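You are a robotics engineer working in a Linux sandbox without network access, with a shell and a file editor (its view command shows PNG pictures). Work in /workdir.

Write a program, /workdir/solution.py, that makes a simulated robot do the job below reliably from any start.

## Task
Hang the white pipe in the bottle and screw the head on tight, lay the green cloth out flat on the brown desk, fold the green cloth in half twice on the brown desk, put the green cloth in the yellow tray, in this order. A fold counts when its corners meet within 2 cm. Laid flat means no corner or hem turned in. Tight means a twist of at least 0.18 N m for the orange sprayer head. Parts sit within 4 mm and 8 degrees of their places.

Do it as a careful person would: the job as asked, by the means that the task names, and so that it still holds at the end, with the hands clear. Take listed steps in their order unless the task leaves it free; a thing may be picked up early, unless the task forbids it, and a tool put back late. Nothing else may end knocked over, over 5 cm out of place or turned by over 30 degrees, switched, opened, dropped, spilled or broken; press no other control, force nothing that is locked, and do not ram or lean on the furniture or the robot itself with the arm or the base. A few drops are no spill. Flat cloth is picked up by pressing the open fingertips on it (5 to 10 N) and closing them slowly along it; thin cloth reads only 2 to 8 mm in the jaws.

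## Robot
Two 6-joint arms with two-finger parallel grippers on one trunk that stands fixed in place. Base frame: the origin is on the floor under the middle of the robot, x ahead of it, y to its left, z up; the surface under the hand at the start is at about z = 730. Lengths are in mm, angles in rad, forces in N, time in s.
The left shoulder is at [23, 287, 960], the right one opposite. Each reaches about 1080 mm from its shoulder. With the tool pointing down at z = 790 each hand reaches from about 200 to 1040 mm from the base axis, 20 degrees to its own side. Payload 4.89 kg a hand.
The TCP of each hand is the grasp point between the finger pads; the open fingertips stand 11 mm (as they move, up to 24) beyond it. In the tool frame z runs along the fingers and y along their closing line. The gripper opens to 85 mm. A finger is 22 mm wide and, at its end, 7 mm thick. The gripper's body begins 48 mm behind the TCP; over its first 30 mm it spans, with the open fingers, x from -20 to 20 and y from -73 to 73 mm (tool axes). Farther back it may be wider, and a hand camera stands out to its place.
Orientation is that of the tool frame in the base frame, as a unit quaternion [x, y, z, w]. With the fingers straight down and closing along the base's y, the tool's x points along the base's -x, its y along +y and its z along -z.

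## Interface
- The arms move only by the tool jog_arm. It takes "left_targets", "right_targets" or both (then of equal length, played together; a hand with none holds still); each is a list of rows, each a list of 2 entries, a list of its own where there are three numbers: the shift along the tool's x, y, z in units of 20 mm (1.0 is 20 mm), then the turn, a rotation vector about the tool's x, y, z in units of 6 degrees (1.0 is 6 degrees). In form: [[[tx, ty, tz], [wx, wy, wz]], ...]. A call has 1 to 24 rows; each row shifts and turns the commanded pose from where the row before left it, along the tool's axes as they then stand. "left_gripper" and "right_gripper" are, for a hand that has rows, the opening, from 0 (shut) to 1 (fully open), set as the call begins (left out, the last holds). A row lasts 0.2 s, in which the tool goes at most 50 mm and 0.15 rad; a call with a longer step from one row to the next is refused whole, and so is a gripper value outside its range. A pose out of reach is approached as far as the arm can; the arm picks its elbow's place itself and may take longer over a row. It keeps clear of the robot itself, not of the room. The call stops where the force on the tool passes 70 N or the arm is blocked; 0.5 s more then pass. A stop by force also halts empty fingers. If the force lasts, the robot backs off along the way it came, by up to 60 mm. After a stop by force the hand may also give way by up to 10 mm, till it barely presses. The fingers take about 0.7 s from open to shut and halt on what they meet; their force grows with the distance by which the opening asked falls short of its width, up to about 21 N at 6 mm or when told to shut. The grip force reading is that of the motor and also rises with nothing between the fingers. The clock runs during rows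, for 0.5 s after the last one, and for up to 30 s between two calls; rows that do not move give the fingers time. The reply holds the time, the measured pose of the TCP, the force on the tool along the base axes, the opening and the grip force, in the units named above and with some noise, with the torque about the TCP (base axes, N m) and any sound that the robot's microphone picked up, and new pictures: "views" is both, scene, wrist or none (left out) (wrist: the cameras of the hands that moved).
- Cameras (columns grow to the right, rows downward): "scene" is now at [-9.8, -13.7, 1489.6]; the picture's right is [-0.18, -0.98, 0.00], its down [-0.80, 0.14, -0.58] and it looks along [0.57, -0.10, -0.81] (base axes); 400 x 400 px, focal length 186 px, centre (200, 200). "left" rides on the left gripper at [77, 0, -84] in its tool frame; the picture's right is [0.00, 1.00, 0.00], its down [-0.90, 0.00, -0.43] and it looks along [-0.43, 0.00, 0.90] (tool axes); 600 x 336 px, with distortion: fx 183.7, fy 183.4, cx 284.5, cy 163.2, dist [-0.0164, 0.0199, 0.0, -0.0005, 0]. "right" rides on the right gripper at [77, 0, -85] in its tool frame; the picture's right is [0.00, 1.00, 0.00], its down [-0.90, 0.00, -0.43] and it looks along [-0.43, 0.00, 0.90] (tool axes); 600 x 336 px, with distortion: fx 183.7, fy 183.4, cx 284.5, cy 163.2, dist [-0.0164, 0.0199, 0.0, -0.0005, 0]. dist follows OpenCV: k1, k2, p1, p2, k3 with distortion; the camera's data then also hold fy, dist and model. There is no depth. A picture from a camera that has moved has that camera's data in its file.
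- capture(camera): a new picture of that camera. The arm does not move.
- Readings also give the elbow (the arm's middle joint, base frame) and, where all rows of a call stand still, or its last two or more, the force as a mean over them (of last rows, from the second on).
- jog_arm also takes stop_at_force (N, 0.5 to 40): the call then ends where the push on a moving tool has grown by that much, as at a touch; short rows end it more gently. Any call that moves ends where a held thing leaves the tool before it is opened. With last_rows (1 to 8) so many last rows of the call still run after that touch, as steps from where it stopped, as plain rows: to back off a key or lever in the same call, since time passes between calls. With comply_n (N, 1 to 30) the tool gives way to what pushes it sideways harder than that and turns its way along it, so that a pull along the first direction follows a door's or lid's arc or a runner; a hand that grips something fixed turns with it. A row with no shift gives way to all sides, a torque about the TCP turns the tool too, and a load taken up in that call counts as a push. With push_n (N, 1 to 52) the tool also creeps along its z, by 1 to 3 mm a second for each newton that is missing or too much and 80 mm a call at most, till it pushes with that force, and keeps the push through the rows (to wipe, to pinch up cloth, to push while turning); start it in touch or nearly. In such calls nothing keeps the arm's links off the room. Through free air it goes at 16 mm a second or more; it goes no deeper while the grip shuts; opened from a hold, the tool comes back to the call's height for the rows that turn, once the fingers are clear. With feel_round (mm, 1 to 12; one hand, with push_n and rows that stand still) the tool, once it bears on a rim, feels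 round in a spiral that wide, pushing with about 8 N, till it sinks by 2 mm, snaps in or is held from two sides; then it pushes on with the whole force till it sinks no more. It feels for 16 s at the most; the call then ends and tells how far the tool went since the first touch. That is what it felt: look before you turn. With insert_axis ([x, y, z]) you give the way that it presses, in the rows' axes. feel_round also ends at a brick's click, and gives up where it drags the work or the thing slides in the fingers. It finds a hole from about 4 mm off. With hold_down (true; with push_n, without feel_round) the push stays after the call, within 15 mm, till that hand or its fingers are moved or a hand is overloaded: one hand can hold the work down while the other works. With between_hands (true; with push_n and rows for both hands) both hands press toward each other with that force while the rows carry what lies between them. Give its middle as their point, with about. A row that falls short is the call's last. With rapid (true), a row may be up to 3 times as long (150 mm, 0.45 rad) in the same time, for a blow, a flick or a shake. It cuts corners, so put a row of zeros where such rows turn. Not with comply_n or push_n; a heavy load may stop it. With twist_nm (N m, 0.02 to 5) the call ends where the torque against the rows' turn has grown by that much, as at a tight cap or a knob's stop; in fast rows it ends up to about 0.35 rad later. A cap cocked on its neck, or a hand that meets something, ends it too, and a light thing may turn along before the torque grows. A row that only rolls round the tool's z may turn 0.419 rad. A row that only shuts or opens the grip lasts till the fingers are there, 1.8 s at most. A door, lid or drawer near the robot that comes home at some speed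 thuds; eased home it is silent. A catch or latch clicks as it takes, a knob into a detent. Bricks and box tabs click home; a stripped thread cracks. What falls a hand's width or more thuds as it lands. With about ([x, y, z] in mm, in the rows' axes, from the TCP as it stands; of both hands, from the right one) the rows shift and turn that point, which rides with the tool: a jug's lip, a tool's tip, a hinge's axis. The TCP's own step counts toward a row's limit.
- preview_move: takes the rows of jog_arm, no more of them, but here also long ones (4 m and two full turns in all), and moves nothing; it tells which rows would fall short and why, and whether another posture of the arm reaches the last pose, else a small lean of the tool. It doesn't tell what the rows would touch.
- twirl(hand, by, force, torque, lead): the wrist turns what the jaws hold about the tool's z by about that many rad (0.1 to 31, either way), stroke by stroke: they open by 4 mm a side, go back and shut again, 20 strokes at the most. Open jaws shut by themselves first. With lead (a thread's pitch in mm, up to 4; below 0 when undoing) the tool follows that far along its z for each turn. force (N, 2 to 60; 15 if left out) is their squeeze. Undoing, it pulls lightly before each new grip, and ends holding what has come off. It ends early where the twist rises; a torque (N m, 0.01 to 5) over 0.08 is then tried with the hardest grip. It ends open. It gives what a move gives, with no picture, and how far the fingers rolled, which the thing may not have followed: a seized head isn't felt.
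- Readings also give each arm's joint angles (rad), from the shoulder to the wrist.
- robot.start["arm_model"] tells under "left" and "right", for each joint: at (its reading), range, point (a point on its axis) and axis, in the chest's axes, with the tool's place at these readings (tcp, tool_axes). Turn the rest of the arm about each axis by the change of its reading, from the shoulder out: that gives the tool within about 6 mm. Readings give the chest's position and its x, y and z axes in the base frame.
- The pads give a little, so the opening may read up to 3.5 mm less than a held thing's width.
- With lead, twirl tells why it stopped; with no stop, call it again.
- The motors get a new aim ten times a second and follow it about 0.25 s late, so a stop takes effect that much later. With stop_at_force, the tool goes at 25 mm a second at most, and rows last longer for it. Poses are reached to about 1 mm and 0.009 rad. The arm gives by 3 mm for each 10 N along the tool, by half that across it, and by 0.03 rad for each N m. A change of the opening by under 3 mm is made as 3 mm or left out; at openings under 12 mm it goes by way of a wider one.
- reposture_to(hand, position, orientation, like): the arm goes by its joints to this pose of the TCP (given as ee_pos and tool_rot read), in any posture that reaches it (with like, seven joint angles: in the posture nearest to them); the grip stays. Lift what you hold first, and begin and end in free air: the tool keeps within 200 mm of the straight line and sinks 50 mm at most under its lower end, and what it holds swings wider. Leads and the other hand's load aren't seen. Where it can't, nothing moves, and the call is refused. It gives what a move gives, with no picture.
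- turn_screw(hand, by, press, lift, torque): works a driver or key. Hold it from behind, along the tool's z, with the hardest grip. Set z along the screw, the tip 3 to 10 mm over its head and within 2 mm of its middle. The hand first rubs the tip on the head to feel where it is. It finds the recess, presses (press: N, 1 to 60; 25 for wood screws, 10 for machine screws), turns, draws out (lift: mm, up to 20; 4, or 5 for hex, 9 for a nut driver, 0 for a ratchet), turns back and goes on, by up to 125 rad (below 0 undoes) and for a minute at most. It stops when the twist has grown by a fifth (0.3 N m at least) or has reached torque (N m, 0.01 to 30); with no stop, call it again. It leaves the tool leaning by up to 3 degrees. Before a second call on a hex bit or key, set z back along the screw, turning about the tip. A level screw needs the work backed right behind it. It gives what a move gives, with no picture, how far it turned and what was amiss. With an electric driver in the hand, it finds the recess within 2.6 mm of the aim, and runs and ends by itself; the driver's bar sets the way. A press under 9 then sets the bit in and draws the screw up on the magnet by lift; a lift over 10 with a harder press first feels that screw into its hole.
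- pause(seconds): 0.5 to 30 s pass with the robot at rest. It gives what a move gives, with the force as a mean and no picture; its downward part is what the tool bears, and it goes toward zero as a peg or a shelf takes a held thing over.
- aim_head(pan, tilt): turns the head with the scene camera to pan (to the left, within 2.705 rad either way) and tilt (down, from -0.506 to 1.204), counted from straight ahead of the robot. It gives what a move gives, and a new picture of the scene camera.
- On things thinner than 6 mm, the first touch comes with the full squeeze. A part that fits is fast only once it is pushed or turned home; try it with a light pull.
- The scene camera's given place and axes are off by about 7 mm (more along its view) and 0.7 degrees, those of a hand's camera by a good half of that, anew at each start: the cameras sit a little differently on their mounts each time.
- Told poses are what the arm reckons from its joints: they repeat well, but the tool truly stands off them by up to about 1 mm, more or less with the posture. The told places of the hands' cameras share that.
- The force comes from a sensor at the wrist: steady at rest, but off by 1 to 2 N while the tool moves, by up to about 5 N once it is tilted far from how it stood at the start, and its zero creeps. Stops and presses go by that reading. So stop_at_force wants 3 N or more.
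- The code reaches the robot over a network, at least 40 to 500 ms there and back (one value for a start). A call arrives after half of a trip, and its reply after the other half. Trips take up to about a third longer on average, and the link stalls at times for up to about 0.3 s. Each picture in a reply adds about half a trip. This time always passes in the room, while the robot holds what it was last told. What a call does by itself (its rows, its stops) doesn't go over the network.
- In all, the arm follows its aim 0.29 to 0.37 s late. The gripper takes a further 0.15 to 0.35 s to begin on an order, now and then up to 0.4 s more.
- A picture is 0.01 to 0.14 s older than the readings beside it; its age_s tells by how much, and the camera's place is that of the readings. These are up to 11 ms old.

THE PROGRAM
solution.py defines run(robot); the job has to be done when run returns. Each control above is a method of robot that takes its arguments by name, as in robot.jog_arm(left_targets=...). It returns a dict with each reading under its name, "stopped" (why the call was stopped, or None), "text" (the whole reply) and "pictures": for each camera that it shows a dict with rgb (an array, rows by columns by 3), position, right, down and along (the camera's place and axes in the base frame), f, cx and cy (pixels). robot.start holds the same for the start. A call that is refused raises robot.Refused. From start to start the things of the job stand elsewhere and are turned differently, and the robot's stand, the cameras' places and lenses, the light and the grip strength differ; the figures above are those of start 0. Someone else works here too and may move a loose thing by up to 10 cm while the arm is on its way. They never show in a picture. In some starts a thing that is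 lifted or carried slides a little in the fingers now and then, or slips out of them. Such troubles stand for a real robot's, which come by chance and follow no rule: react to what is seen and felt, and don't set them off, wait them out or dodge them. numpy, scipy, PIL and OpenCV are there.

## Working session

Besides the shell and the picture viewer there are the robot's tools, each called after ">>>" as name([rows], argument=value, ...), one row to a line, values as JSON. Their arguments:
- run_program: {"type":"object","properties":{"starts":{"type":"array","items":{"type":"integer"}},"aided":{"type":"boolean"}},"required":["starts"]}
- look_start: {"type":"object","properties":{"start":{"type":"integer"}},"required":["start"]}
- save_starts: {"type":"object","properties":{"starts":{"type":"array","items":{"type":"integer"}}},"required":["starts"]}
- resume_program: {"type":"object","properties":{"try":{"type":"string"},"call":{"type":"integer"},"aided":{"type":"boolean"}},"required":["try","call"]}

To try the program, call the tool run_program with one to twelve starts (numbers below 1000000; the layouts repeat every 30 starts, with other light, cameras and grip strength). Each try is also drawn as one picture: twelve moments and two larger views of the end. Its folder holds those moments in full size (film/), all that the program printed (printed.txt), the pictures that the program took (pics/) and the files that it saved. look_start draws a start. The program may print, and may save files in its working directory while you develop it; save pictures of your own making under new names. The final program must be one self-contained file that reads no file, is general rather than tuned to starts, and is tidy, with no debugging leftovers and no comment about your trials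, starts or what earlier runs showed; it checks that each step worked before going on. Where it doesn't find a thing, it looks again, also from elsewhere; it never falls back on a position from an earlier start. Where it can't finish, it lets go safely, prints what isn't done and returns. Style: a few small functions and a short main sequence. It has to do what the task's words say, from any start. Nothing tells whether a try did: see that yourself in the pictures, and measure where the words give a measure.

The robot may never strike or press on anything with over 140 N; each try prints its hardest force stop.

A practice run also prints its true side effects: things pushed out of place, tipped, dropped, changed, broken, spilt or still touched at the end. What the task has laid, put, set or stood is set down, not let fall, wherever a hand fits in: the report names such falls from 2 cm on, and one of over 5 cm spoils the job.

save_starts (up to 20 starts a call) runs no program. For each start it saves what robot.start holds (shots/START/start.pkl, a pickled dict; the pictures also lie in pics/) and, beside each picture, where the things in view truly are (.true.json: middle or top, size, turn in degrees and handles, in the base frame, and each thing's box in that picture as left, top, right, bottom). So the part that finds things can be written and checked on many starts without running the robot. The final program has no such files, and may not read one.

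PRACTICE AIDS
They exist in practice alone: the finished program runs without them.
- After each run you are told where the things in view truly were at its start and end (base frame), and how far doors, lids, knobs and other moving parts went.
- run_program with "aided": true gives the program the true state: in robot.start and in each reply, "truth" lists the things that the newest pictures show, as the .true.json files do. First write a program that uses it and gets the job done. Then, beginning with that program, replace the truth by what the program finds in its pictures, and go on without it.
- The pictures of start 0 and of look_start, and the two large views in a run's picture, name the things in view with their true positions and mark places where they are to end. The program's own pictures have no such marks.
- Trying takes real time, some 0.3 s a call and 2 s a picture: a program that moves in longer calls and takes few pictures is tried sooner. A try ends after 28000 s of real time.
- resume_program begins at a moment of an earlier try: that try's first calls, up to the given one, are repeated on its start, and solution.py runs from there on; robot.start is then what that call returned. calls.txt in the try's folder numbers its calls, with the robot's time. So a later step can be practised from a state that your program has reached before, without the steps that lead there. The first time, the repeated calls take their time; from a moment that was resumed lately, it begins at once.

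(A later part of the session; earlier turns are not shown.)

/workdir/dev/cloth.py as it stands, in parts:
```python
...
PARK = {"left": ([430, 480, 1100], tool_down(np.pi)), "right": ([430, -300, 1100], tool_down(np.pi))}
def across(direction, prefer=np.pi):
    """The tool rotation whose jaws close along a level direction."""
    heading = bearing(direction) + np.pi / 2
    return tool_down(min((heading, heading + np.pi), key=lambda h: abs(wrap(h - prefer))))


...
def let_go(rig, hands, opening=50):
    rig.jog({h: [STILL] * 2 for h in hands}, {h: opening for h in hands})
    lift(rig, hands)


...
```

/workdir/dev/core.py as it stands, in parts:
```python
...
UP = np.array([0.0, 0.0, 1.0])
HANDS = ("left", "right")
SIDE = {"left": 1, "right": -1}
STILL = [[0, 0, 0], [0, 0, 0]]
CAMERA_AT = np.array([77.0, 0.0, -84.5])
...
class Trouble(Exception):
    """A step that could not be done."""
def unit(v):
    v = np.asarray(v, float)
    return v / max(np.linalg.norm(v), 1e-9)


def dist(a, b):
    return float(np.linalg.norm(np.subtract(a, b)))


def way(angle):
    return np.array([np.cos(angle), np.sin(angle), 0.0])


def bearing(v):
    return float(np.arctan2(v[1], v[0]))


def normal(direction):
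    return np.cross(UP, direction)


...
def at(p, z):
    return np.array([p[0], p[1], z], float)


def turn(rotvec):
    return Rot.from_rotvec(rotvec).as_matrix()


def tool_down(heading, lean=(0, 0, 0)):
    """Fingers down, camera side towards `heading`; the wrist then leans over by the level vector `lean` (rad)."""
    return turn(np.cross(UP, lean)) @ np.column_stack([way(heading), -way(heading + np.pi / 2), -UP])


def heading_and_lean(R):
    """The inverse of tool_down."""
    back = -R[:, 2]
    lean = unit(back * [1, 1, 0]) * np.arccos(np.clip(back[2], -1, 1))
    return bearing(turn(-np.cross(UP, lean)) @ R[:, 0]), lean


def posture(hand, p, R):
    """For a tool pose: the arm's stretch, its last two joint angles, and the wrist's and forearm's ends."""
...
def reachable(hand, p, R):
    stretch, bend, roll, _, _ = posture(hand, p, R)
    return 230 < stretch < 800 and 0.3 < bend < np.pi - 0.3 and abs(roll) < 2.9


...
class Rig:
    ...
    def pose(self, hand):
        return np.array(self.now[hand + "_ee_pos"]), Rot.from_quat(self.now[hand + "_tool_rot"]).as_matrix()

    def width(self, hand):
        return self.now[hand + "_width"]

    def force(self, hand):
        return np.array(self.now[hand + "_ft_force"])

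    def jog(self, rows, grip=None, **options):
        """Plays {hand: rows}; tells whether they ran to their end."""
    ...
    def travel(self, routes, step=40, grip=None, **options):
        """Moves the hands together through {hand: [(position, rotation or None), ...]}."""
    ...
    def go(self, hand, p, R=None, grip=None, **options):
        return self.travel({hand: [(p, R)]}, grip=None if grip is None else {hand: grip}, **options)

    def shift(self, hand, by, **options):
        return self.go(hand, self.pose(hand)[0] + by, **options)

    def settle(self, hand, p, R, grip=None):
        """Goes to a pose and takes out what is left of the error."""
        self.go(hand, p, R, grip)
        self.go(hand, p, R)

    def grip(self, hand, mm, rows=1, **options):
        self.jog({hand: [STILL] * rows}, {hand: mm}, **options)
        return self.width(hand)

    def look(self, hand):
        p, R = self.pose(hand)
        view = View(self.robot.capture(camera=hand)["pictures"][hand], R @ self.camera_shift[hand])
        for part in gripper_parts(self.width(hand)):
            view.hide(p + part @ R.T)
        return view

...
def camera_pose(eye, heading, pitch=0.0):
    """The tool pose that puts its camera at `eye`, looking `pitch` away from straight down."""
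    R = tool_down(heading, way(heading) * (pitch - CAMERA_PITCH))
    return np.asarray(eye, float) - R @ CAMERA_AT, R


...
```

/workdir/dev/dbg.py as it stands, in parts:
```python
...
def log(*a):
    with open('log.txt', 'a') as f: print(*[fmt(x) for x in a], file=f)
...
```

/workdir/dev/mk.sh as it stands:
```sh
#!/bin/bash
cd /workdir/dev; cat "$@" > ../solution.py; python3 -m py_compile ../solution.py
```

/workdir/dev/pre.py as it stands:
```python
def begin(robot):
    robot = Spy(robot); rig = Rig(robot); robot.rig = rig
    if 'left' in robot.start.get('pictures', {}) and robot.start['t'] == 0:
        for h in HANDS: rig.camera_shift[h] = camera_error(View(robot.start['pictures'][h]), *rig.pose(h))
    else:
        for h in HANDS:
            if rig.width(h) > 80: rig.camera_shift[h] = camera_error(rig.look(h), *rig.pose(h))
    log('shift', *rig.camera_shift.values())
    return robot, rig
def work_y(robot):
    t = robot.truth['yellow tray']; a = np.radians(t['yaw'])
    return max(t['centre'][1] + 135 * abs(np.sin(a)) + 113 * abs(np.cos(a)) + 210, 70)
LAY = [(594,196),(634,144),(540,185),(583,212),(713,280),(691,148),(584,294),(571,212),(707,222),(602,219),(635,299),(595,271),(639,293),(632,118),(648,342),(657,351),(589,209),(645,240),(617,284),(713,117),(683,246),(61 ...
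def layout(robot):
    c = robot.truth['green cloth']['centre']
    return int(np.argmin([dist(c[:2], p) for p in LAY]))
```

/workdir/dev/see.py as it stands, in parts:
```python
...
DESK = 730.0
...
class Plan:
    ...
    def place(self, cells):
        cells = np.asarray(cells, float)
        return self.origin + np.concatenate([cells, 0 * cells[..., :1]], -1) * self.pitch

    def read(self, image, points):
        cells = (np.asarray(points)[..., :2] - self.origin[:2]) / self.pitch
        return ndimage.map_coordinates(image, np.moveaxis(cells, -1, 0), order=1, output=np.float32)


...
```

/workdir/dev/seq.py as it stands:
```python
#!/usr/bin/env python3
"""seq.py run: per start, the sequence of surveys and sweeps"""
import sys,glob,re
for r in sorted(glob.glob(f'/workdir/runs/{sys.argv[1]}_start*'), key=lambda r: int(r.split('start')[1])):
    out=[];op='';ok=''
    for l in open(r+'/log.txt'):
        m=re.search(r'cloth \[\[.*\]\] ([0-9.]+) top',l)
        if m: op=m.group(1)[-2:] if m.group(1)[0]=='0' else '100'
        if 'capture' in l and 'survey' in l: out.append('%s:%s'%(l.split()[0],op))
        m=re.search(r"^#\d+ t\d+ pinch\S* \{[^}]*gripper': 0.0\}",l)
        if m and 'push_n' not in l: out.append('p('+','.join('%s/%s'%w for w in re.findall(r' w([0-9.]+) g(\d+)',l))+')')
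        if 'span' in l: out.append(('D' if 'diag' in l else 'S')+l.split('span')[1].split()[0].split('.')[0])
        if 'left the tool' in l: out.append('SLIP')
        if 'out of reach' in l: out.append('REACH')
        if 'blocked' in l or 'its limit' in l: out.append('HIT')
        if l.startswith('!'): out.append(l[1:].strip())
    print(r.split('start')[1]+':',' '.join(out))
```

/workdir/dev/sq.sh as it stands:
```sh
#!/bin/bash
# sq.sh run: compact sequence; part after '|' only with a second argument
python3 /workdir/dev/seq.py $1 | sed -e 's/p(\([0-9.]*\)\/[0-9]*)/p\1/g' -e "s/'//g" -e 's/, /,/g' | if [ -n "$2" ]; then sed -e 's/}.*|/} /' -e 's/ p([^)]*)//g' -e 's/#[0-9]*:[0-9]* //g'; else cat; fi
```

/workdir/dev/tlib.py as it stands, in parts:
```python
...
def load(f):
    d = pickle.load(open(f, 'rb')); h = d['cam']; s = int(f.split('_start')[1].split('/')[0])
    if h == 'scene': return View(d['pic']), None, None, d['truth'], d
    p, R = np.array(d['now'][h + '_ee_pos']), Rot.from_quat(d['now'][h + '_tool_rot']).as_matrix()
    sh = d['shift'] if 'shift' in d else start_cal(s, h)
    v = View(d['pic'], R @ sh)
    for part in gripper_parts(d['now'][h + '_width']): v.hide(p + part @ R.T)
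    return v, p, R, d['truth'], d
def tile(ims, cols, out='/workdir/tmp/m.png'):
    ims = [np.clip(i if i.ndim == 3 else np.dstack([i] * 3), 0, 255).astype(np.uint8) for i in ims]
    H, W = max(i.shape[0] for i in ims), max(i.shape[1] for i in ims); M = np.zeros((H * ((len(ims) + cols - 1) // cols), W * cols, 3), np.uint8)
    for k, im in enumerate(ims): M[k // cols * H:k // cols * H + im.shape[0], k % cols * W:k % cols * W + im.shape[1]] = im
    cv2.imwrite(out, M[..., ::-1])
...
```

View /workdir/tmp/m.png

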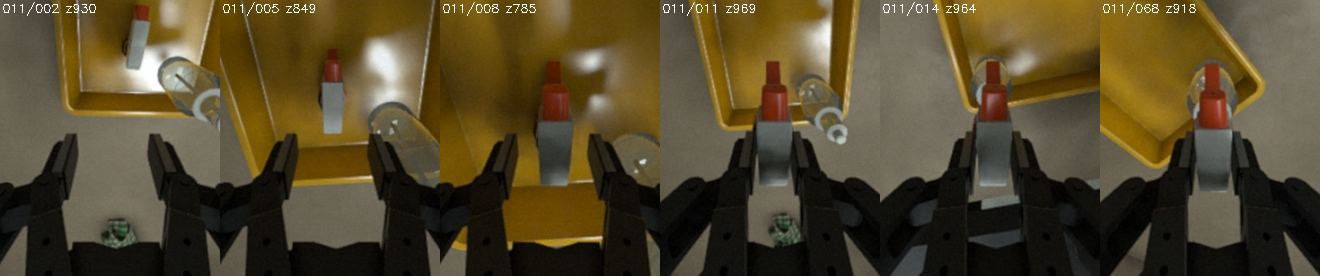

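```bash
cd /workdir/dev; cat > bottle.py <<'EOF'


# ---- The bottle

FLOOR, RIM, NECK = DESK + 4, DESK + 53, DESK + 154
BASE = {hand: np.array([60.0, 420.0 * SIDE[hand], DESK]) for hand in HANDS}


def rolled(hand, p, R, lowest, highest):
    """R turned about the fingers' direction until the wrist's roll lies between two angles."""
    roll = posture(hand, p, R)[2]
    return R @ turn(UP * (np.clip(roll, lowest, highest) - roll))


def fly(rig, hand, p, R, grip=None, height=985):
    """Goes to a pose over the tray without touching the bottle."""
    here = rig.pose(hand)[0]
    rig.travel({hand: [(at(here, max(here[2], height)), None)]})
    rig.travel({hand: [(at(p, max(p[2], height)), R), (p, R)]}, grip=None if grip is None else {hand: grip})
    rig.go(hand, p, R)


def slide_tray(rig, tray, bottle, by):
    """Takes the tray by its rim and slides it over the desk."""
    u = way(tray.heading)
    sides = [(tray.place + s * half * n, n) for n, half in ((u, 130), (normal(u), 108)) for s in (1, -1)]
    middle, n = max((s for s in sides if dist(s[0][:2], bottle[:2]) > 85), key=lambda s: s[0][1])
    p = at(middle + 30 * normal(n) * np.sign((middle - bottle) @ normal(n)), RIM + 2)
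    R = across(n)
    fly(rig, 'right', p + 50 * UP, R, 50)
    rig.go('right', p, R, step=8, stop_at_force=5)
    log('! rim', rig.grip('right', 0, 3))
    rig.go('right', p + by, R, step=10); rig.go('right', p + by, R)
    let_go(rig, ['right'], 40)


def room_needed(tray, bottle):
    """The shift of the tray that keeps the right arm off the wall and brings the bottle within the left arm's reach."""
    by = max(-275 - tray.place[1], 0) * Y
    gap = BASE['left'] - at(bottle + by, DESK)
    return by + unit(gap) * max(np.linalg.norm(gap) - 990, 0)


def pipe_grasp(pipe):
    out = way(pipe.heading)
    R = tool_down(pipe.heading, 0.2 * out)
    p = at(pipe.place + 79 * out - 13 * R[:, 2], FLOOR + 27.5)
    return p, rolled('right', p, R, -2.95, 2.95)


def head_grasp(head):
    p = at(head.place, FLOOR + 51)
    return p, min((tool_down(head.heading + a) for a in (0, np.pi)), key=lambda R: abs(posture('right', p, R)[2]))


def pick(rig, kind, grasp, opening, width, tray):
    for _ in range(4):
        thing = locate(rig, kind, tray.place)
        p, R = grasp(thing)
        fly(rig, 'right', p - 85 * R[:, 2], R, 60)
        again = detect(kind, rig.look('right'), thing.place, rig)
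        if again and dist(again.place, thing.place) < 10:
            p, R = grasp(again)
            rig.settle('right', p - 45 * R[:, 2], R, opening)
            rig.go('right', p, R, step=5, stop_at_force=4)
            if not rig.now['stopped'] and abs(rig.grip('right', 0, 3) - width) < 2.5:
                rig.go('right', at(p, 985), step=20); rig.look('right')
                if abs(rig.width('right') - width) < 2.5:
                    return again, p, R
            rig.grip('right', opening, 2)
    raise Trouble('could not pick up the ' + kind)


def over_neck(rig, neck, R):
    """Looks straight down on the bottle; tells where its neck is."""
    for _ in range(4):
        fly(rig, 'right', at(neck - R @ CAMERA_AT, 965), R)
        bottle = detect('bottle', rig.look('right'), neck, rig)
        if dist(bottle.place, neck) < 12:
            return bottle.place
        neck = bottle.place
    raise Trouble('lost the bottle')


def upright(neck, down):
    """The most comfortable rotation of the right hand that makes the tool direction `down` point down."""
    def strain(R):
        poses = [(at(neck, NECK + z), R) for z in (15, 180)]
        _, bend, roll, _, forearm = posture('right', *poses[0])
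        return abs(bend - 1.7) + 0.3 * abs(roll) + max(-480 - forearm[1], 0) + 99 * (not all(reachable('right', *pose) for pose in poses))
    turns = [tool_down(h, -1.3 * way(h)) for h in np.arange(0, 2 * np.pi, 0.1)]
    return min((turn(np.cross(R @ down, -UP)) @ R for R in turns), key=strain)


def hang_pipe(rig, tray, neck):
    pipe, p, R = pick(rig, 'pipe', pipe_grasp, 30, 10.8, tray)
    down = R.T @ unit(-way(pipe.heading) - 0.07 * UP) * [1, 0, 1]
    top = R.T @ (at(pipe.place + 77 * way(pipe.heading), FLOOR + 12.5) - p) * [1, 0, 1]
    neck = over_neck(rig, neck, tool_down(np.pi))
    R = upright(neck, down); aside = 70 * unit(at(tray.place - neck, 0))
    log('! up', posture('right', at(neck, 900), R)[:3])
    rig.go('right', at(neck + aside, 1000), tool_down(heading_and_lean(R)[0]))
    rig.settle('right', at(neck + aside, NECK + 175) - R @ top, R); rig.look('right')
    rig.settle('right', at(neck, NECK + 170) - R @ top, R); rig.look('right')
    rig.go('right', at(neck, NECK + 40) - R @ top, R, step=5, stop_at_force=3)
    rig.go('right', at(neck, NECK + 10) - R @ top, R, step=2, stop_at_force=4)
    log('! seat', (rig.pose('right')[0] + R @ top)[2] - NECK, rig.now['stopped'] and 'stop')
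    rig.grip('right', 35, 2); rig.shift('right', 70 * UP)
    return over_neck(rig, neck, tool_down(np.pi))


def hold_bottle(rig, neck):
    toward = way(bearing(neck - BASE['left']) - 0.15)
    R = tool_down(bearing(-toward), -toward)
    p = at(neck, FLOOR + 84) - 8 * R[:, 2]
    rig.go('left', p - 130 * R[:, 2] + 40 * UP, R, grip=85)
    rig.settle('left', p - 70 * R[:, 2], R)
    rig.go('left', p, R, step=8, stop_at_force=6)
    log('! hold', rig.grip('left', 0, 3), rig.force('left'))


def twist(rig, angle, step):
    n = int(np.ceil(angle / step))
    rig.jog({'right': [[[0, 0, 0], [0, 0, np.degrees(angle / n) / 6]]] * n + [STILL] * 2}, push_n=8, twist_nm=0.15)
    return rig.now['right_torque'][2]


def regrip(rig, neck):
    rig.shift('right', 2.5 * UP); p, R = rig.pose('right')
    rig.grip('right', 55, 2)
    rig.travel({'right': [(p + 45 * UP, R), (p + 45 * UP, R @ turn(-UP * np.pi / 2)), (p + 45 * UP, R @ turn(-UP * np.pi))]})
    rig.settle('right', at(neck, p[2] + 20), R @ turn(-UP * np.pi))
    rig.go('right', at(neck, p[2]), step=5, stop_at_force=5)
    rig.grip('right', 0, 3)


def screw_head(rig, tray, neck):
    pick(rig, 'head', head_grasp, 45, 24.8, tray)
    R = rolled('right', at(neck, 930), tool_down(np.pi), -2.85, -2.85)
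    neck = over_neck(rig, neck, R)
    rig.settle('right', at(neck, NECK + 70), R); rig.look('right')
    rig.go('right', at(neck, NECK + 30), R, step=3, stop_at_force=5)
    log('! touch', rig.pose('right')[0][2] - NECK)
    rig.jog({'right': [STILL] * 3}, push_n=12)
    log('! t', twist(rig, 5.7, 0.25), rig.pose('right')[0][2] - NECK)
    hold_bottle(rig, neck)
    for _ in range(12):
        room = 2.9 - posture('right', *rig.pose('right'))[2]
        if room < 0.15:
            regrip(rig, neck); continue
        torque = twist(rig, min(room, 0.07) if rig.now['right_torque'][2] > 0.1 else room, 0.1)
        log('! t', torque, rig.pose('right')[0][2] - NECK)
        if torque > 0.3: break
    rig.shift('right', 2.5 * UP); let_go(rig, ['right'], 55)
    rig.grip('left', 85, 2); rig.shift('left', -120 * rig.pose('left')[1][:, 2]); rig.go('left', *PARK['left'])
EOF
cat > e33.py <<'EOF'

Thing = namedtuple("Thing", "fit place heading")
def detect(kind, view, around, rig):
    T = rig.robot.truth; t = T[{'tray': 'yellow tray', 'pipe': 'suction pipe', 'head': 'orange sprayer head', 'bottle': 'small bottle'}[kind]]
    c, a = at(t['centre'], DESK), np.radians(t['yaw'])
    if kind == 'pipe': return Thing(1, c, np.radians(T['yellow tray']['yaw']) - np.pi / 2)
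    if kind == 'head': return Thing(1, c + 14.5 * way(a), a + np.pi)
    return Thing(1, c, a)

def locate(rig, kind, around):
    fly(rig, 'right', *camera_pose(at(around, 1090), np.pi, 0.25), 85)
    return detect(kind, rig.look('right'), around, rig)

def run(robot):
    robot, rig = begin(robot)
    rig.go('left', *PARK['left'])
    tray = locate(rig, 'tray', np.array(robot.truth['yellow tray']['centre']) + [15, 20, 0]); neck = detect('bottle', None, None, rig).place
    by = room_needed(tray, neck); log('! by', by.round())
    if np.linalg.norm(by) > 15:
        slide_tray(rig, tray, neck, by); tray = locate(rig, 'tray', tray.place + by); neck = detect('bottle', None, None, rig).place
    neck = hang_pipe(rig, tray, neck)
    screw_head(rig, tray, neck)
    tray = locate(rig, 'tray', tray.place)
    T = robot.truth; log('! end', np.array(T['orange sprayer head']['centre'])[2], np.array(T['suction pipe']['centre'])[2], (T['orange sprayer head']['yaw'] - T['small bottle']['yaw']) % 360)
    if np.linalg.norm(by) > 15: slide_tray(rig, tray, neck, -by)
EOF
./mk.sh core.py see.py cloth.py dbg.py pre.py bottle.py e33.py
```

```text
(no output)
```

>>> run_program(starts=[2,4,7,10,14,17,21,26], aided=true)

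```text
start 2: the program ran to its end; ended at 190 s after 114 calls; force stops 0; side effects: none; picture: runs/041_start2/film.png
truly, at the start (base frame, mm): small bottle middle [401.0, -266.0, 809.0], turned 163.0 degrees; suction pipe middle [552.0, -256.0, 741.0], turned 163.0 degrees; orange sprayer head middle [446.0, -175.0, 764.0], turned 163.0 degrees; green cloth middle [540.0, 185.0, 749.0], its own corners [[590.0, 203.0, 732.0], [637.0, 119.0, 758.0], [498.0, 191.0, 731.0], [552.0, 293.0, 738.0]], 27% lying open; brown desk top [613.0, -45.0, 730.0], turned -90.0 degrees; round tray top [494.0, -237.0, 734.0], turned 163.0 degrees; yellow tray middle [494.0, -237.0, 756.0], turned 163.0 degrees
truly, at the end (base frame, mm): small bottle middle [401.0, -266.0, 809.0], turned 147.0 degrees; suction pipe middle [401.0, -266.0, 823.0], turned -78.0 degrees; orange sprayer head middle [389.0, -256.0, 902.0], turned -43.0 degrees; green cloth middle [540.0, 185.0, 749.0], its own corners [[590.0, 203.0, 732.0], [637.0, 119.0, 758.0], [498.0, 191.0, 731.0], [552.0, 293.0, 738.0]], 27% lying open; brown desk top [613.0, -45.0, 730.0], turned -90.0 degrees; round tray top [494.0, -237.0, 734.0], turned 163.0 degrees; yellow tray middle [494.0, -237.0, 756.0], turned 163.0 degrees

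start 4: the program ran to its end; ended at 216 s after 115 calls; force stops 0; side effects: none; picture: runs/041_start4/film.png
truly, at the start (base frame, mm): small bottle middle [617.0, -131.0, 809.0], turned 142.0 degrees; suction pipe middle [762.0, -175.0, 741.0], turned 142.0 degrees; orange sprayer head middle [690.0, -62.0, 764.0], turned 142.0 degrees; green cloth middle [713.0, 280.0, 752.0], its own corners [[749.0, 276.0, 732.0], [725.0, 177.0, 756.0], [671.0, 238.0, 731.0], [751.0, 386.0, 732.0]], 20% lying open; brown desk top [713.0, 5.0, 730.0], turned -90.0 degrees; round tray top [714.0, -137.0, 734.0], turned 142.0 degrees; yellow tray middle [714.0, -137.0, 756.0], turned 142.0 degrees
truly, at the end (base frame, mm): small bottle middle [615.0, -132.0, 809.0], turned 124.0 degrees; suction pipe middle [616.0, -132.0, 823.0], turned -124.0 degrees; orange sprayer head middle [602.0, -124.0, 902.0], turned -32.0 degrees; green cloth middle [713.0, 280.0, 752.0], its own corners [[749.0, 276.0, 732.0], [725.0, 177.0, 756.0], [671.0, 238.0, 731.0], [751.0, 386.0, 732.0]], 20% lying open; brown desk top [713.0, 5.0, 730.0], turned -90.0 degrees; round tray top [714.0, -137.0, 734.0], turned 142.0 degrees; yellow tray middle [714.0, -137.0, 756.0], turned 142.0 degrees

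start 7: the program ran to its end; ended at 232 s after 136 calls; force stops 0; side effects: none; picture: runs/041_start7/film.png
truly, at the start (base frame, mm): small bottle middle [754.0, -464.0, 809.0], turned -93.0 degrees; suction pipe middle [706.0, -320.0, 741.0], turned -93.0 degrees; orange sprayer head middle [654.0, -444.0, 764.0], turned -93.0 degrees; green cloth middle [571.0, 212.0, 749.0], its own corners [[601.0, 203.0, 731.0], [627.0, 126.0, 739.0], [527.0, 196.0, 766.0], [609.0, 335.0, 732.0]], 23% lying open; brown desk top [663.0, -45.0, 730.0], turned -90.0 degrees; round tray top [702.0, -382.0, 734.0], turned -93.0 degrees; yellow tray middle [702.0, -382.0, 756.0], turned -93.0 degrees
truly, at the end (base frame, mm): small bottle middle [755.0, -459.0, 809.0], turned -109.0 degrees; suction pipe middle [755.0, -459.0, 823.0], turned 0.0 degrees; orange sprayer head middle [745.0, -447.0, 902.0], turned -50.0 degrees; green cloth middle [571.0, 212.0, 749.0], its own corners [[601.0, 203.0, 731.0], [627.0, 126.0, 739.0], [527.0, 196.0, 766.0], [609.0, 335.0, 732.0]], 23% lying open; brown desk top [663.0, -45.0, 730.0], turned -90.0 degrees; round tray top [704.0, -376.0, 734.0], turned -93.0 degrees; yellow tray middle [704.0, -376.0, 756.0], turned -93.0 degrees

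start 10: the program ran to its end; ended at 255 s after 137 calls; force stops 0; side effects: none; picture: runs/041_start10/film.png
truly, at the start (base frame, mm): small bottle middle [440.0, -398.0, 809.0], turned 150.0 degrees; suction pipe middle [590.0, -422.0, 741.0], turned 150.0 degrees; orange sprayer head middle [504.0, -319.0, 764.0], turned 150.0 degrees; green cloth middle [635.0, 299.0, 753.0], its own corners [[689.0, 287.0, 731.0], [678.0, 206.0, 761.0], [588.0, 329.0, 731.0], [693.0, 385.0, 735.0]], 25% lying open; brown desk top [663.0, 5.0, 730.0], turned -90.0 degrees; round tray top [537.0, -391.0, 734.0], turned 150.0 degrees; yellow tray middle [537.0, -391.0, 756.0], turned 150.0 degrees
truly, at the end (base frame, mm): small bottle middle [441.0, -393.0, 809.0], turned 140.0 degrees; suction pipe middle [442.0, -393.0, 823.0], turned -70.0 degrees; orange sprayer head middle [429.0, -384.0, 902.0], turned -38.0 degrees; green cloth middle [635.0, 299.0, 753.0], its own corners [[689.0, 287.0, 731.0], [678.0, 206.0, 761.0], [588.0, 329.0, 731.0], [693.0, 385.0, 735.0]], 25% lying open; brown desk top [663.0, 5.0, 730.0], turned -90.0 degrees; round tray top [540.0, -387.0, 734.0], turned 150.0 degrees; yellow tray middle [540.0, -387.0, 756.0], turned 150.0 degrees

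start 14: the program ran to its end; ended at 234 s after 114 calls; force stops 0; side effects: none; picture: runs/041_start14/film.png
truly, at the start (base frame, mm): small bottle middle [813.0, -188.0, 809.0], turned 10.0 degrees; suction pipe middle [682.0, -265.0, 741.0], turned 10.0 degrees; orange sprayer head middle [814.0, -289.0, 764.0], turned 10.0 degrees; green cloth middle [648.0, 342.0, 751.0], its own corners [[664.0, 322.0, 731.0], [677.0, 253.0, 740.0], [669.0, 350.0, 776.0], [697.0, 434.0, 731.0]], 23% lying open; brown desk top [713.0, 5.0, 730.0], turned -90.0 degrees; round tray top [743.0, -255.0, 734.0], turned 10.0 degrees; yellow tray middle [743.0, -255.0, 756.0], turned 10.0 degrees
truly, at the end (base frame, mm): small bottle middle [813.0, -189.0, 809.0], turned -21.0 degrees; suction pipe middle [812.0, -188.0, 823.0], turned -7.0 degrees; orange sprayer head middle [823.0, -201.0, 902.0], turned 129.0 degrees; green cloth middle [648.0, 342.0, 751.0], its own corners [[664.0, 322.0, 731.0], [677.0, 253.0, 740.0], [669.0, 350.0, 776.0], [697.0, 434.0, 731.0]], 23% lying open; brown desk top [713.0, 5.0, 730.0], turned -90.0 degrees; round tray top [743.0, -255.0, 734.0], turned 10.0 degrees; yellow tray middle [743.0, -255.0, 756.0], turned 10.0 degrees

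start 17: the program ran to its end; ended at 233 s after 137 calls; force stops 0; side effects: none; picture: runs/041_start17/film.png
truly, at the start (base frame, mm): small bottle middle [739.0, -345.0, 809.0], turned 75.0 degrees; suction pipe middle [755.0, -495.0, 741.0], turned 75.0 degrees; orange sprayer head middle [832.0, -385.0, 764.0], turned 75.0 degrees; green cloth middle [645.0, 240.0, 753.0], its own corners [[684.0, 232.0, 735.0], [671.0, 153.0, 751.0], [582.0, 179.0, 767.0], [693.0, 342.0, 732.0]], 23% lying open; brown desk top [663.0, -95.0, 730.0], turned -90.0 degrees; round tray top [772.0, -436.0, 734.0], turned 75.0 degrees; yellow tray middle [772.0, -436.0, 756.0], turned 75.0 degrees
truly, at the end (base frame, mm): small bottle middle [732.0, -341.0, 809.0], turned 72.0 degrees; suction pipe middle [732.0, -340.0, 823.0], turned 17.0 degrees; orange sprayer head middle [747.0, -346.0, 902.0], turned 158.0 degrees; green cloth middle [645.0, 240.0, 753.0], its own corners [[684.0, 232.0, 735.0], [671.0, 153.0, 751.0], [582.0, 179.0, 767.0], [693.0, 342.0, 732.0]], 23% lying open; brown desk top [663.0, -95.0, 730.0], turned -90.0 degrees; round tray top [766.0, -434.0, 734.0], turned 75.0 degrees; yellow tray middle [766.0, -434.0, 756.0], turned 75.0 degrees

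start 21: the program ran to its end; ended at 283 s after 152 calls; force stops 0; side effects: none; picture: runs/041_start21/film.png
truly, at the start (base frame, mm): small bottle middle [798.0, -324.0, 809.0], turned -1.0 degrees; suction pipe middle [655.0, -376.0, 741.0], turned -1.0 degrees; orange sprayer head middle [780.0, -424.0, 764.0], turned -1.0 degrees; green cloth middle [615.0, 275.0, 753.0], its own corners [[646.0, 264.0, 731.0], [611.0, 183.0, 747.0], [531.0, 245.0, 750.0], [693.0, 351.0, 732.0]], 22% lying open; brown desk top [713.0, -45.0, 730.0], turned -90.0 degrees; round tray top [717.0, -378.0, 734.0], turned -1.0 degrees; yellow tray middle [717.0, -378.0, 756.0], turned -1.0 degrees
truly, at the end (base frame, mm): small bottle middle [797.0, -320.0, 809.0], turned -119.0 degrees; suction pipe middle [797.0, -320.0, 823.0], turned 101.0 degrees; orange sprayer head middle [812.0, -325.0, 902.0], turned 162.0 degrees; green cloth middle [615.0, 275.0, 753.0], its own corners [[646.0, 264.0, 731.0], [611.0, 183.0, 747.0], [531.0, 245.0, 750.0], [693.0, 351.0, 732.0]], 22% lying open; brown desk top [713.0, -45.0, 730.0], turned -90.0 degrees; round tray top [717.0, -371.0, 734.0], turned -1.0 degrees; yellow tray middle [717.0, -371.0, 756.0], turned -1.0 degrees

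start 26: the program ran to its end; ended at 291 s after 137 calls; force stops 0; side effects: none; picture: runs/041_start26/film.png
truly, at the start (base frame, mm): small bottle middle [621.0, -312.0, 809.0], turned 75.0 degrees; suction pipe middle [637.0, -462.0, 741.0], turned 75.0 degrees; orange sprayer head middle [714.0, -352.0, 764.0], turned 75.0 degrees; green cloth middle [582.0, 201.0, 751.0], its own corners [[613.0, 199.0, 731.0], [635.0, 123.0, 746.0], [521.0, 176.0, 751.0], [625.0, 304.0, 732.0]], 22% lying open; brown desk top [613.0, -45.0, 730.0], turned -90.0 degrees; round tray top [654.0, -403.0, 734.0], turned 75.0 degrees; yellow tray middle [654.0, -403.0, 756.0], turned 75.0 degrees
truly, at the end (base frame, mm): small bottle middle [616.0, -312.0, 809.0], turned 59.0 degrees; suction pipe middle [616.0, -312.0, 823.0], turned -120.0 degrees; orange sprayer head middle [619.0, -327.0, 902.0], turned 101.0 degrees; green cloth middle [582.0, 201.0, 751.0], its own corners [[613.0, 199.0, 731.0], [635.0, 123.0, 746.0], [521.0, 176.0, 751.0], [625.0, 304.0, 732.0]], 22% lying open; brown desk top [613.0, -45.0, 730.0], turned -90.0 degrees; round tray top [649.0, -403.0, 734.0], turned 75.0 degrees; yellow tray middle [649.0, -403.0, 756.0], turned 75.0 degrees
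```

```bash
cd /workdir/dev; ./sq.sh 041; grep -h "twist<\|twist " ../runs/041_start21/log.txt | cut -c1-220 | head -12; grep -c . ../runs/041_start21/log.txt; grep -h "= " ../runs/041_start21/log.txt | grep -o "bottle \[[^p]*\|head \[[^]]*\] y[-0-9]*" | tail -28 | tr '\n' ' '
```

```text
2: by [0.0,0.0,0.0] up (572.5641468023413,np.float64(1.6874072330534207),np.float64(-0.032411399027319654)) seat 16.78 stop touch 44.80 t 0.00 42.10 hold 52.80 [2.4,2.1,0.2] t 0.02 40.30 t 0.03 39.00 t -0.19 38.50 t -0.23 38.50 t -0.25 38.40 t -0.28 38.40 t -0.33 38.40 t -0.37 38.70 t -0.31 38.70 end 902.00 823.00 170.00
4: by [0.0,0.0,0.0] up (755.8169587616622,np.float64(1.0780106464639245),np.float64(0.14909717546777224)) REACH REACH seat 15.98 stop touch 44.90 t -0.01 42.40 hold 53.60 [4.4,1.0,3.0] t 0.00 41.30 t 0.00 40.80 t -0.17 42.30 t -0.20 42.30 t -0.24 42.30 t -0.27 42.20 t -0.31 42.00 t -0.35 42.00 t -0.41 42.00 end 902.00 823.00 204.00
7: by [-35.0,146.0,0.0] rim 14.80 up (747.7836091621041,np.float64(2.522690857842395),np.float64(-0.3988894349555806)) seat 15.68 stop touch 50.30 t -0.03 41.80 hold 53.30 [2.7,1.6,-0.3] t 0.01 40.30 t 0.05 40.00 t -0.15 41.90 t -0.21 41.90 t -0.25 41.90 t -0.24 41.90 t -0.30 41.90 t -0.37 41.90 t -0.43 41.90 end 902.00 823.00 58.00 rim 14.80
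10: by [0.0,116.0,0.0] rim 14.40 up (606.7740472420599,np.float64(1.7173255499767415),np.float64(-0.04083914400292221)) seat 16.98 stop touch 44.60 t 0.01 41.80 hold 53.60 [2.5,2.7,-0.9] t 0.03 41.10 t 0.02 39.10 t -0.11 41.00 t -0.21 42.30 t -0.28 42.30 t -0.26 42.20 t -0.30 42.10 t -0.30 42.10 t -0.38 42.00 end 902.00 823.00 183.00 rim 14.80
14: by [0.0,0.0,0.0] up (761.3886366240015,np.float64(2.7890102673705175),np.float64(-0.850807340113613)) seat 16.18 stop touch 45.40 t 0.01 42.70 hold 53.60 [-5.5,-2.4,2.0] t 0.04 41.20 t 0.04 39.50 t -0.16 39.00 t -0.17 38.90 t -0.19 38.80 t -0.20 38.80 t -0.28 38.70 t -0.25 38.70 t -0.16 38.40 end 902.00 823.00 150.00
17: by [0.0,161.0,0.0] rim 14.30 up (739.5075810194489,np.float64(2.6902607107449823),np.float64(-0.6077909550977819)) seat 15.98 stop touch 44.60 t -0.02 41.70 hold 53.60 [3.1,2.2,2.0] t 0.02 40.50 t 0.01 38.90 t -0.16 38.60 t -0.20 38.50 t -0.23 38.50 t -0.23 38.30 t -0.26 38.30 t -0.22 38.10 t -0.16 37.90 end 902.00 823.00 86.00 rim 14.80
21: by [0.0,103.0,0.0] rim 14.40 up (761.7159401967813,np.float64(2.744025208217666),np.float64(-0.7191793134144007)) seat 15.88 stop touch 51.40 t 0.00 51.10 hold 53.20 [1.0,1.3,1.9] t -0.02 48.00 t 0.02 46.40 t 0.02 44.50 t 0.02 43.20 t -0.21 44.20 t -0.24 44.20 t -0.25 44.20 end 902.00 823.00 282.00 rim 14.40
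26: by [0.0,128.0,0.0] rim 14.40 up (748.8500114948879,np.float64(1.1421637715267445),np.float64(0.12691255064080403)) seat 20.08 stop touch 52.50 t 0.02 43.20 hold 53.60 [1.8,-0.3,3.9] t 0.02 41.80 t 0.01 40.40 t -0.20 40.30 t -0.23 40.40 t -0.28 41.90 t -0.30 41.90 t -0.32 41.90 t -0.36 41.90 t -0.34 41.90 end 902.00 823.00 42.00 rim 14.80
#76 t121 twist<screw_head {'push_n': 8, 'twist_nm': 0.15} r [797.1, -220.0, 935.2] F[1, -1, 9] Tz0.01 w24.9 g42
#77 t122 twist<screw_head {'push_n': 8, 'twist_nm': 0.15} r [797.1, -220.0, 935.1] F[0, -1, 9] Tz0.00 w24.9 g42
#91 t155 twist<screw_head {'push_n': 8, 'twist_nm': 0.15} r [797.7, -219.0, 932.4] F[1, -1, 7] Tz0.04 w18.1 g42
#92 t158 twist<screw_head {'push_n': 8, 'twist_nm': 0.15} r [797.7, -219.5, 932.0] F[3, 0, 6] Tz-0.02 w18.1 g42
#101 t180 twist<screw_head {'push_n': 8, 'twist_nm': 0.15} r [797.6, -219.0, 930.9] F[1, 0, 8] Tz0.02 w18.1 g42
#102 t183 twist<screw_head {'push_n': 8, 'twist_nm': 0.15} r [798.2, -219.1, 930.4] F[2, 0, 9] Tz0.02 w18.1 g42
#111 t204 twist<screw_head {'push_n': 8, 'twist_nm': 0.15} r [797.5, -218.5, 928.7] F[1, 0, 7] Tz0.02 w18.1 g42
#112 t207 twist<screw_head {'push_n': 8, 'twist_nm': 0.15} r [797.7, -218.8, 928.5] F[2, 0, 6] Tz0.02 w18.1 g43
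#121 t228 twist<screw_head {'push_n': 8, 'twist_nm': 0.15} r [797.1, -218.7, 927.5] F[1, 0, 8] Tz0.02 w18.1 g42
#122 t231 twist<screw_head {'push_n': 8, 'twist_nm': 0.15} r [797.3, -218.8, 927.2] F[3, 0, 7] Tz0.02 w18.1 g42
#131 t249 twist<screw_head {'push_n': 8, 'twist_nm': 0.15} r [797.1, -218.7, 928.2] F[0, 0, 1] Tz-0.21 w18.1 g41 stopped in row 8 (right hand): the torque grew by the amount asked; the commanded pose is now the measured 
#132 t250 twist<screw_head {'push_n': 8, 'twist_nm': 0.15} r [796.8, -219.0, 928.2] F[1, 0, 1] Tz-0.24 w18.1 g42 stopped in row 3 (right hand): the torque grew by the amount asked; the commanded pose is now the measured 
229
head [813, -214, 905] y-161 head [791, -233, 904] y65 head [782, -224, 904] y20 head [783, -224, 904] y20 head [783, -225, 904] y20 head [783, -224, 904] y20 head [783, -224, 904] y19 head [804, -206, 903] y-116 bottle [797, -219, 809] y-118 t0  head [811, -214, 902] y-161 bottle [798, -220, 809] y-118 t0 head [812, -214, 902] y-161 t0 head [813, -214, 902] y-161 bottle [798, -219, 809] y-118 t0 head [812, -214, 902] y-161 t0 head [813, -223, 902] y165 bottle [798, -220, 809] y-119 t0  head [812, -224, 902] y163 bottle [797, -220, 809] y-119 t0  head [812, -224, 902] y162 bottle [797, -220, 810] y-119 t0  head [812, -224, 903] y162 bottle [797, -220, 809] y-120 t0  head [812, -224, 902] y162 head [812, -225, 902] y162 bottle [797, -218, 809] y-120 t0  head [812, -223, 902] y162 bottle [797, -320, 809] y-119 t0  head [812, -324, 902] y162 head [812, -325, 902] y162 
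```

```bash
cd /workdir/dev; grep -h "out of reach" ../runs/041_start4/log.txt | cut -c1-330; cat > t_u.py <<'EOF'
exec(open('/workdir/dev/tlib.py').read())
for neck in ([401,-266],[617,-131],[719,-318],[813,-188],[621,-184],[739,-184],[560,-350]):
    print(neck)
    for h in np.arange(-np.pi,np.pi,np.pi/9):
        R=tool_down(h,-1.3*way(h)); a=posture('right',at(neck,900),R); b=posture('right',at(neck,1065),R)
        if max(a[0],b[0])<780 and min(a[0],b[0])>230 and .5<a[1]<2.6: print('   %d: s%d/%d b%.1f r%.1f fy%d fz%d'%(np.degrees(h),a[0],b[0],a[1],a[2],a[4][1],a[4][2]),end=';')
    print()
EOF
python3 t_u.py
```

```text
#25 t42 settle<hang_pipe  r [695.2, -140.2, 1045.0] F[1, 1, 0] Tz0.09 w10.8 g22 right hand out of reach, approached as far as the arm can: row 8 (row 8: joint 3 at its end (1 is at the shoulder); short by 7.0 mm and 0.122 rad)
#26 t44 settle<hang_pipe  r [695.2, -140.2, 1045.2] F[1, 1, 0] Tz0.06 w10.8 g22 right hand out of reach, approached as far as the arm can: row 1 (row 1: joint 3 at its end (1 is at the shoulder); short by 7.0 mm and 0.122 rad)
[401, -266]
   -180: s561/613 b1.5 r0.0 fy-393 fz1061;   -160: s573/624 b1.7 r-0.0 fy-316 fz1060;   -140: s567/618 b1.9 r-0.1 fy-245 fz1060;   -119: s541/593 b2.2 r-0.2 fy-193 fz1059;   -99: s494/551 b2.4 r-0.3 fy-165 fz1056;   80: s248/345 b0.6 r0.4 fy-562 fz1052;   100: s340/418 b0.8 r0.3 fy-583 fz1056;   120: s419/485 b1.0 r0.2 fy-572 fz1059;   140: s483/542 b1.1 r0.1 fy-531 fz1060;   160: s531/585 b1.3 r0.1 fy-469 fz1060;
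[617, -131]
   -19: s449/447 b2.4 r-2.8 fy-180 fz873;   0: s394/390 b2.0 r-3.0 fy-258 fz869;   20: s359/354 b1.4 r3.1 fy-340 fz868;   40: s357/354 b0.9 r2.9 fy-408 fz870;   120: s628/673 b0.6 r0.4 fy-456 fz1054;   140: s709/750 b0.9 r0.2 fy-408 fz1058;
[719, -318]
   -39: s491/489 b2.5 r-2.8 fy-301 fz874;   -19: s436/433 b2.0 r-3.0 fy-367 fz869;   0: s400/396 b1.5 r3.1 fy-442 fz868;   20: s397/394 b1.0 r3.0 fy-512 fz870;   40: s421/421 b0.6 r2.7 fy-566 fz878;   100: s657/700 b0.6 r0.4 fy-648 fz1052;
[813, -188]
   -39: s630/630 b2.6 r-2.7 fy-175 fz878;   -19: s577/575 b2.2 r-2.9 fy-239 fz870;   0: s534/531 b1.7 r-3.1 fy-317 fz868;   20: s518/516 b1.3 r3.1 fy-395 fz868;   40: s535/533 b0.8 r2.9 fy-461 fz871;
[621, -184]
   -99: s713/753 b2.4 r-0.3 fy-86 fz1055;   -19: s418/415 b2.3 r-2.9 fy-234 fz871;   0: s364/360 b1.8 r-3.1 fy-313 fz868;   20: s336/331 b1.3 r3.1 fy-392 fz868;   40: s341/339 b0.8 r2.9 fy-455 fz872;   120: s631/676 b0.7 r0.3 fy-505 fz1056;   140: s706/748 b1.0 r0.2 fy-458 fz1059;
[739, -184]
   -19: s515/512 b2.2 r-2.9 fy-235 fz870;   0: s468/464 b1.8 r-3.1 fy-313 fz868;   20: s448/445 b1.3 r3.1 fy-391 fz868;   40: s461/459 b0.8 r2.9 fy-456 fz871;
[560, -350]
   -180: s704/746 b1.7 r-0.0 fy-474 fz1061;   -160: s701/743 b1.9 r-0.1 fy-397 fz1060;   -140: s676/719 b2.1 r-0.2 fy-330 fz1059;   -119: s629/675 b2.4 r-0.3 fy-280 fz1057;   -39: s333/332 b2.5 r-2.8 fy-333 fz874;   -19: s275/270 b2.0 r-3.0 fy-398 fz869;   80: s422/484 b0.5 r0.5 fy-651 fz1048;   100: s517/571 b0.7 r0.3 fy-669 fz1056;   120: s592/640 b1.0 r0.2 fy-654 fz1059;   140: s649/694 b1.2 r0.1 fy-611 fz1060;   160: s687/729 b1.4 r0.0 fy-548 fz1061;
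```

```bash
cd /workdir/dev; cat > t_v.py <<'EOF'
exec(open('/workdir/dev/tlib.py').read())
ims=[]
for s in (2,7,14,21):
    fs=[(f,pickle.load(open(f,'rb'))) for f in sorted(glob.glob(f'/workdir/runs/041_start{s}/c*.pkl'))]
    if s==2: print([(f[-7:-4],d['who']) for f,d in fs])
    fs=[(f,d) for f,d in fs if not d['who'].startswith('locate')]
    for (f,d),(y0,x0,sc) in zip(fs,[(130,215,1.3),(160,215,1.3),(20,215,1.3),(160,215,1.3),(160,215,1.3),(20,215,1.3),(100,215,1.3),(100,215,1.3)]):
        im=cv2.resize(np.asarray(d['pic']['rgb'])[y0:y0+150, x0:x0+134],None,fx=sc,fy=sc,interpolation=cv2.INTER_CUBIC); cv2.putText(im, '%d/'%s+f[-7:-4], (2, 12), 0, .4, (255, 255, 255)); ims.append(im)
tile(ims,8)
EOF
python3 t_v.py
```

```text
[('005', 'locate'), ('009', 'locate<pick<hang_pipe'), ('013', 'pick<hang_pipe'), ('019', 'pick<hang_pipe'), ('023', 'over_neck<hang_pipe'), ('027', 'hang_pipe'), ('030', 'hang_pipe'), ('039', 'over_neck<hang_pipe'), ('043', 'locate<pick<screw_head'), ('047', 'pick<screw_head'), ('053', 'pick<screw_head'), ('057', 'over_neck<screw_head'), ('060', 'screw_head'), ('114', 'locate')]
```

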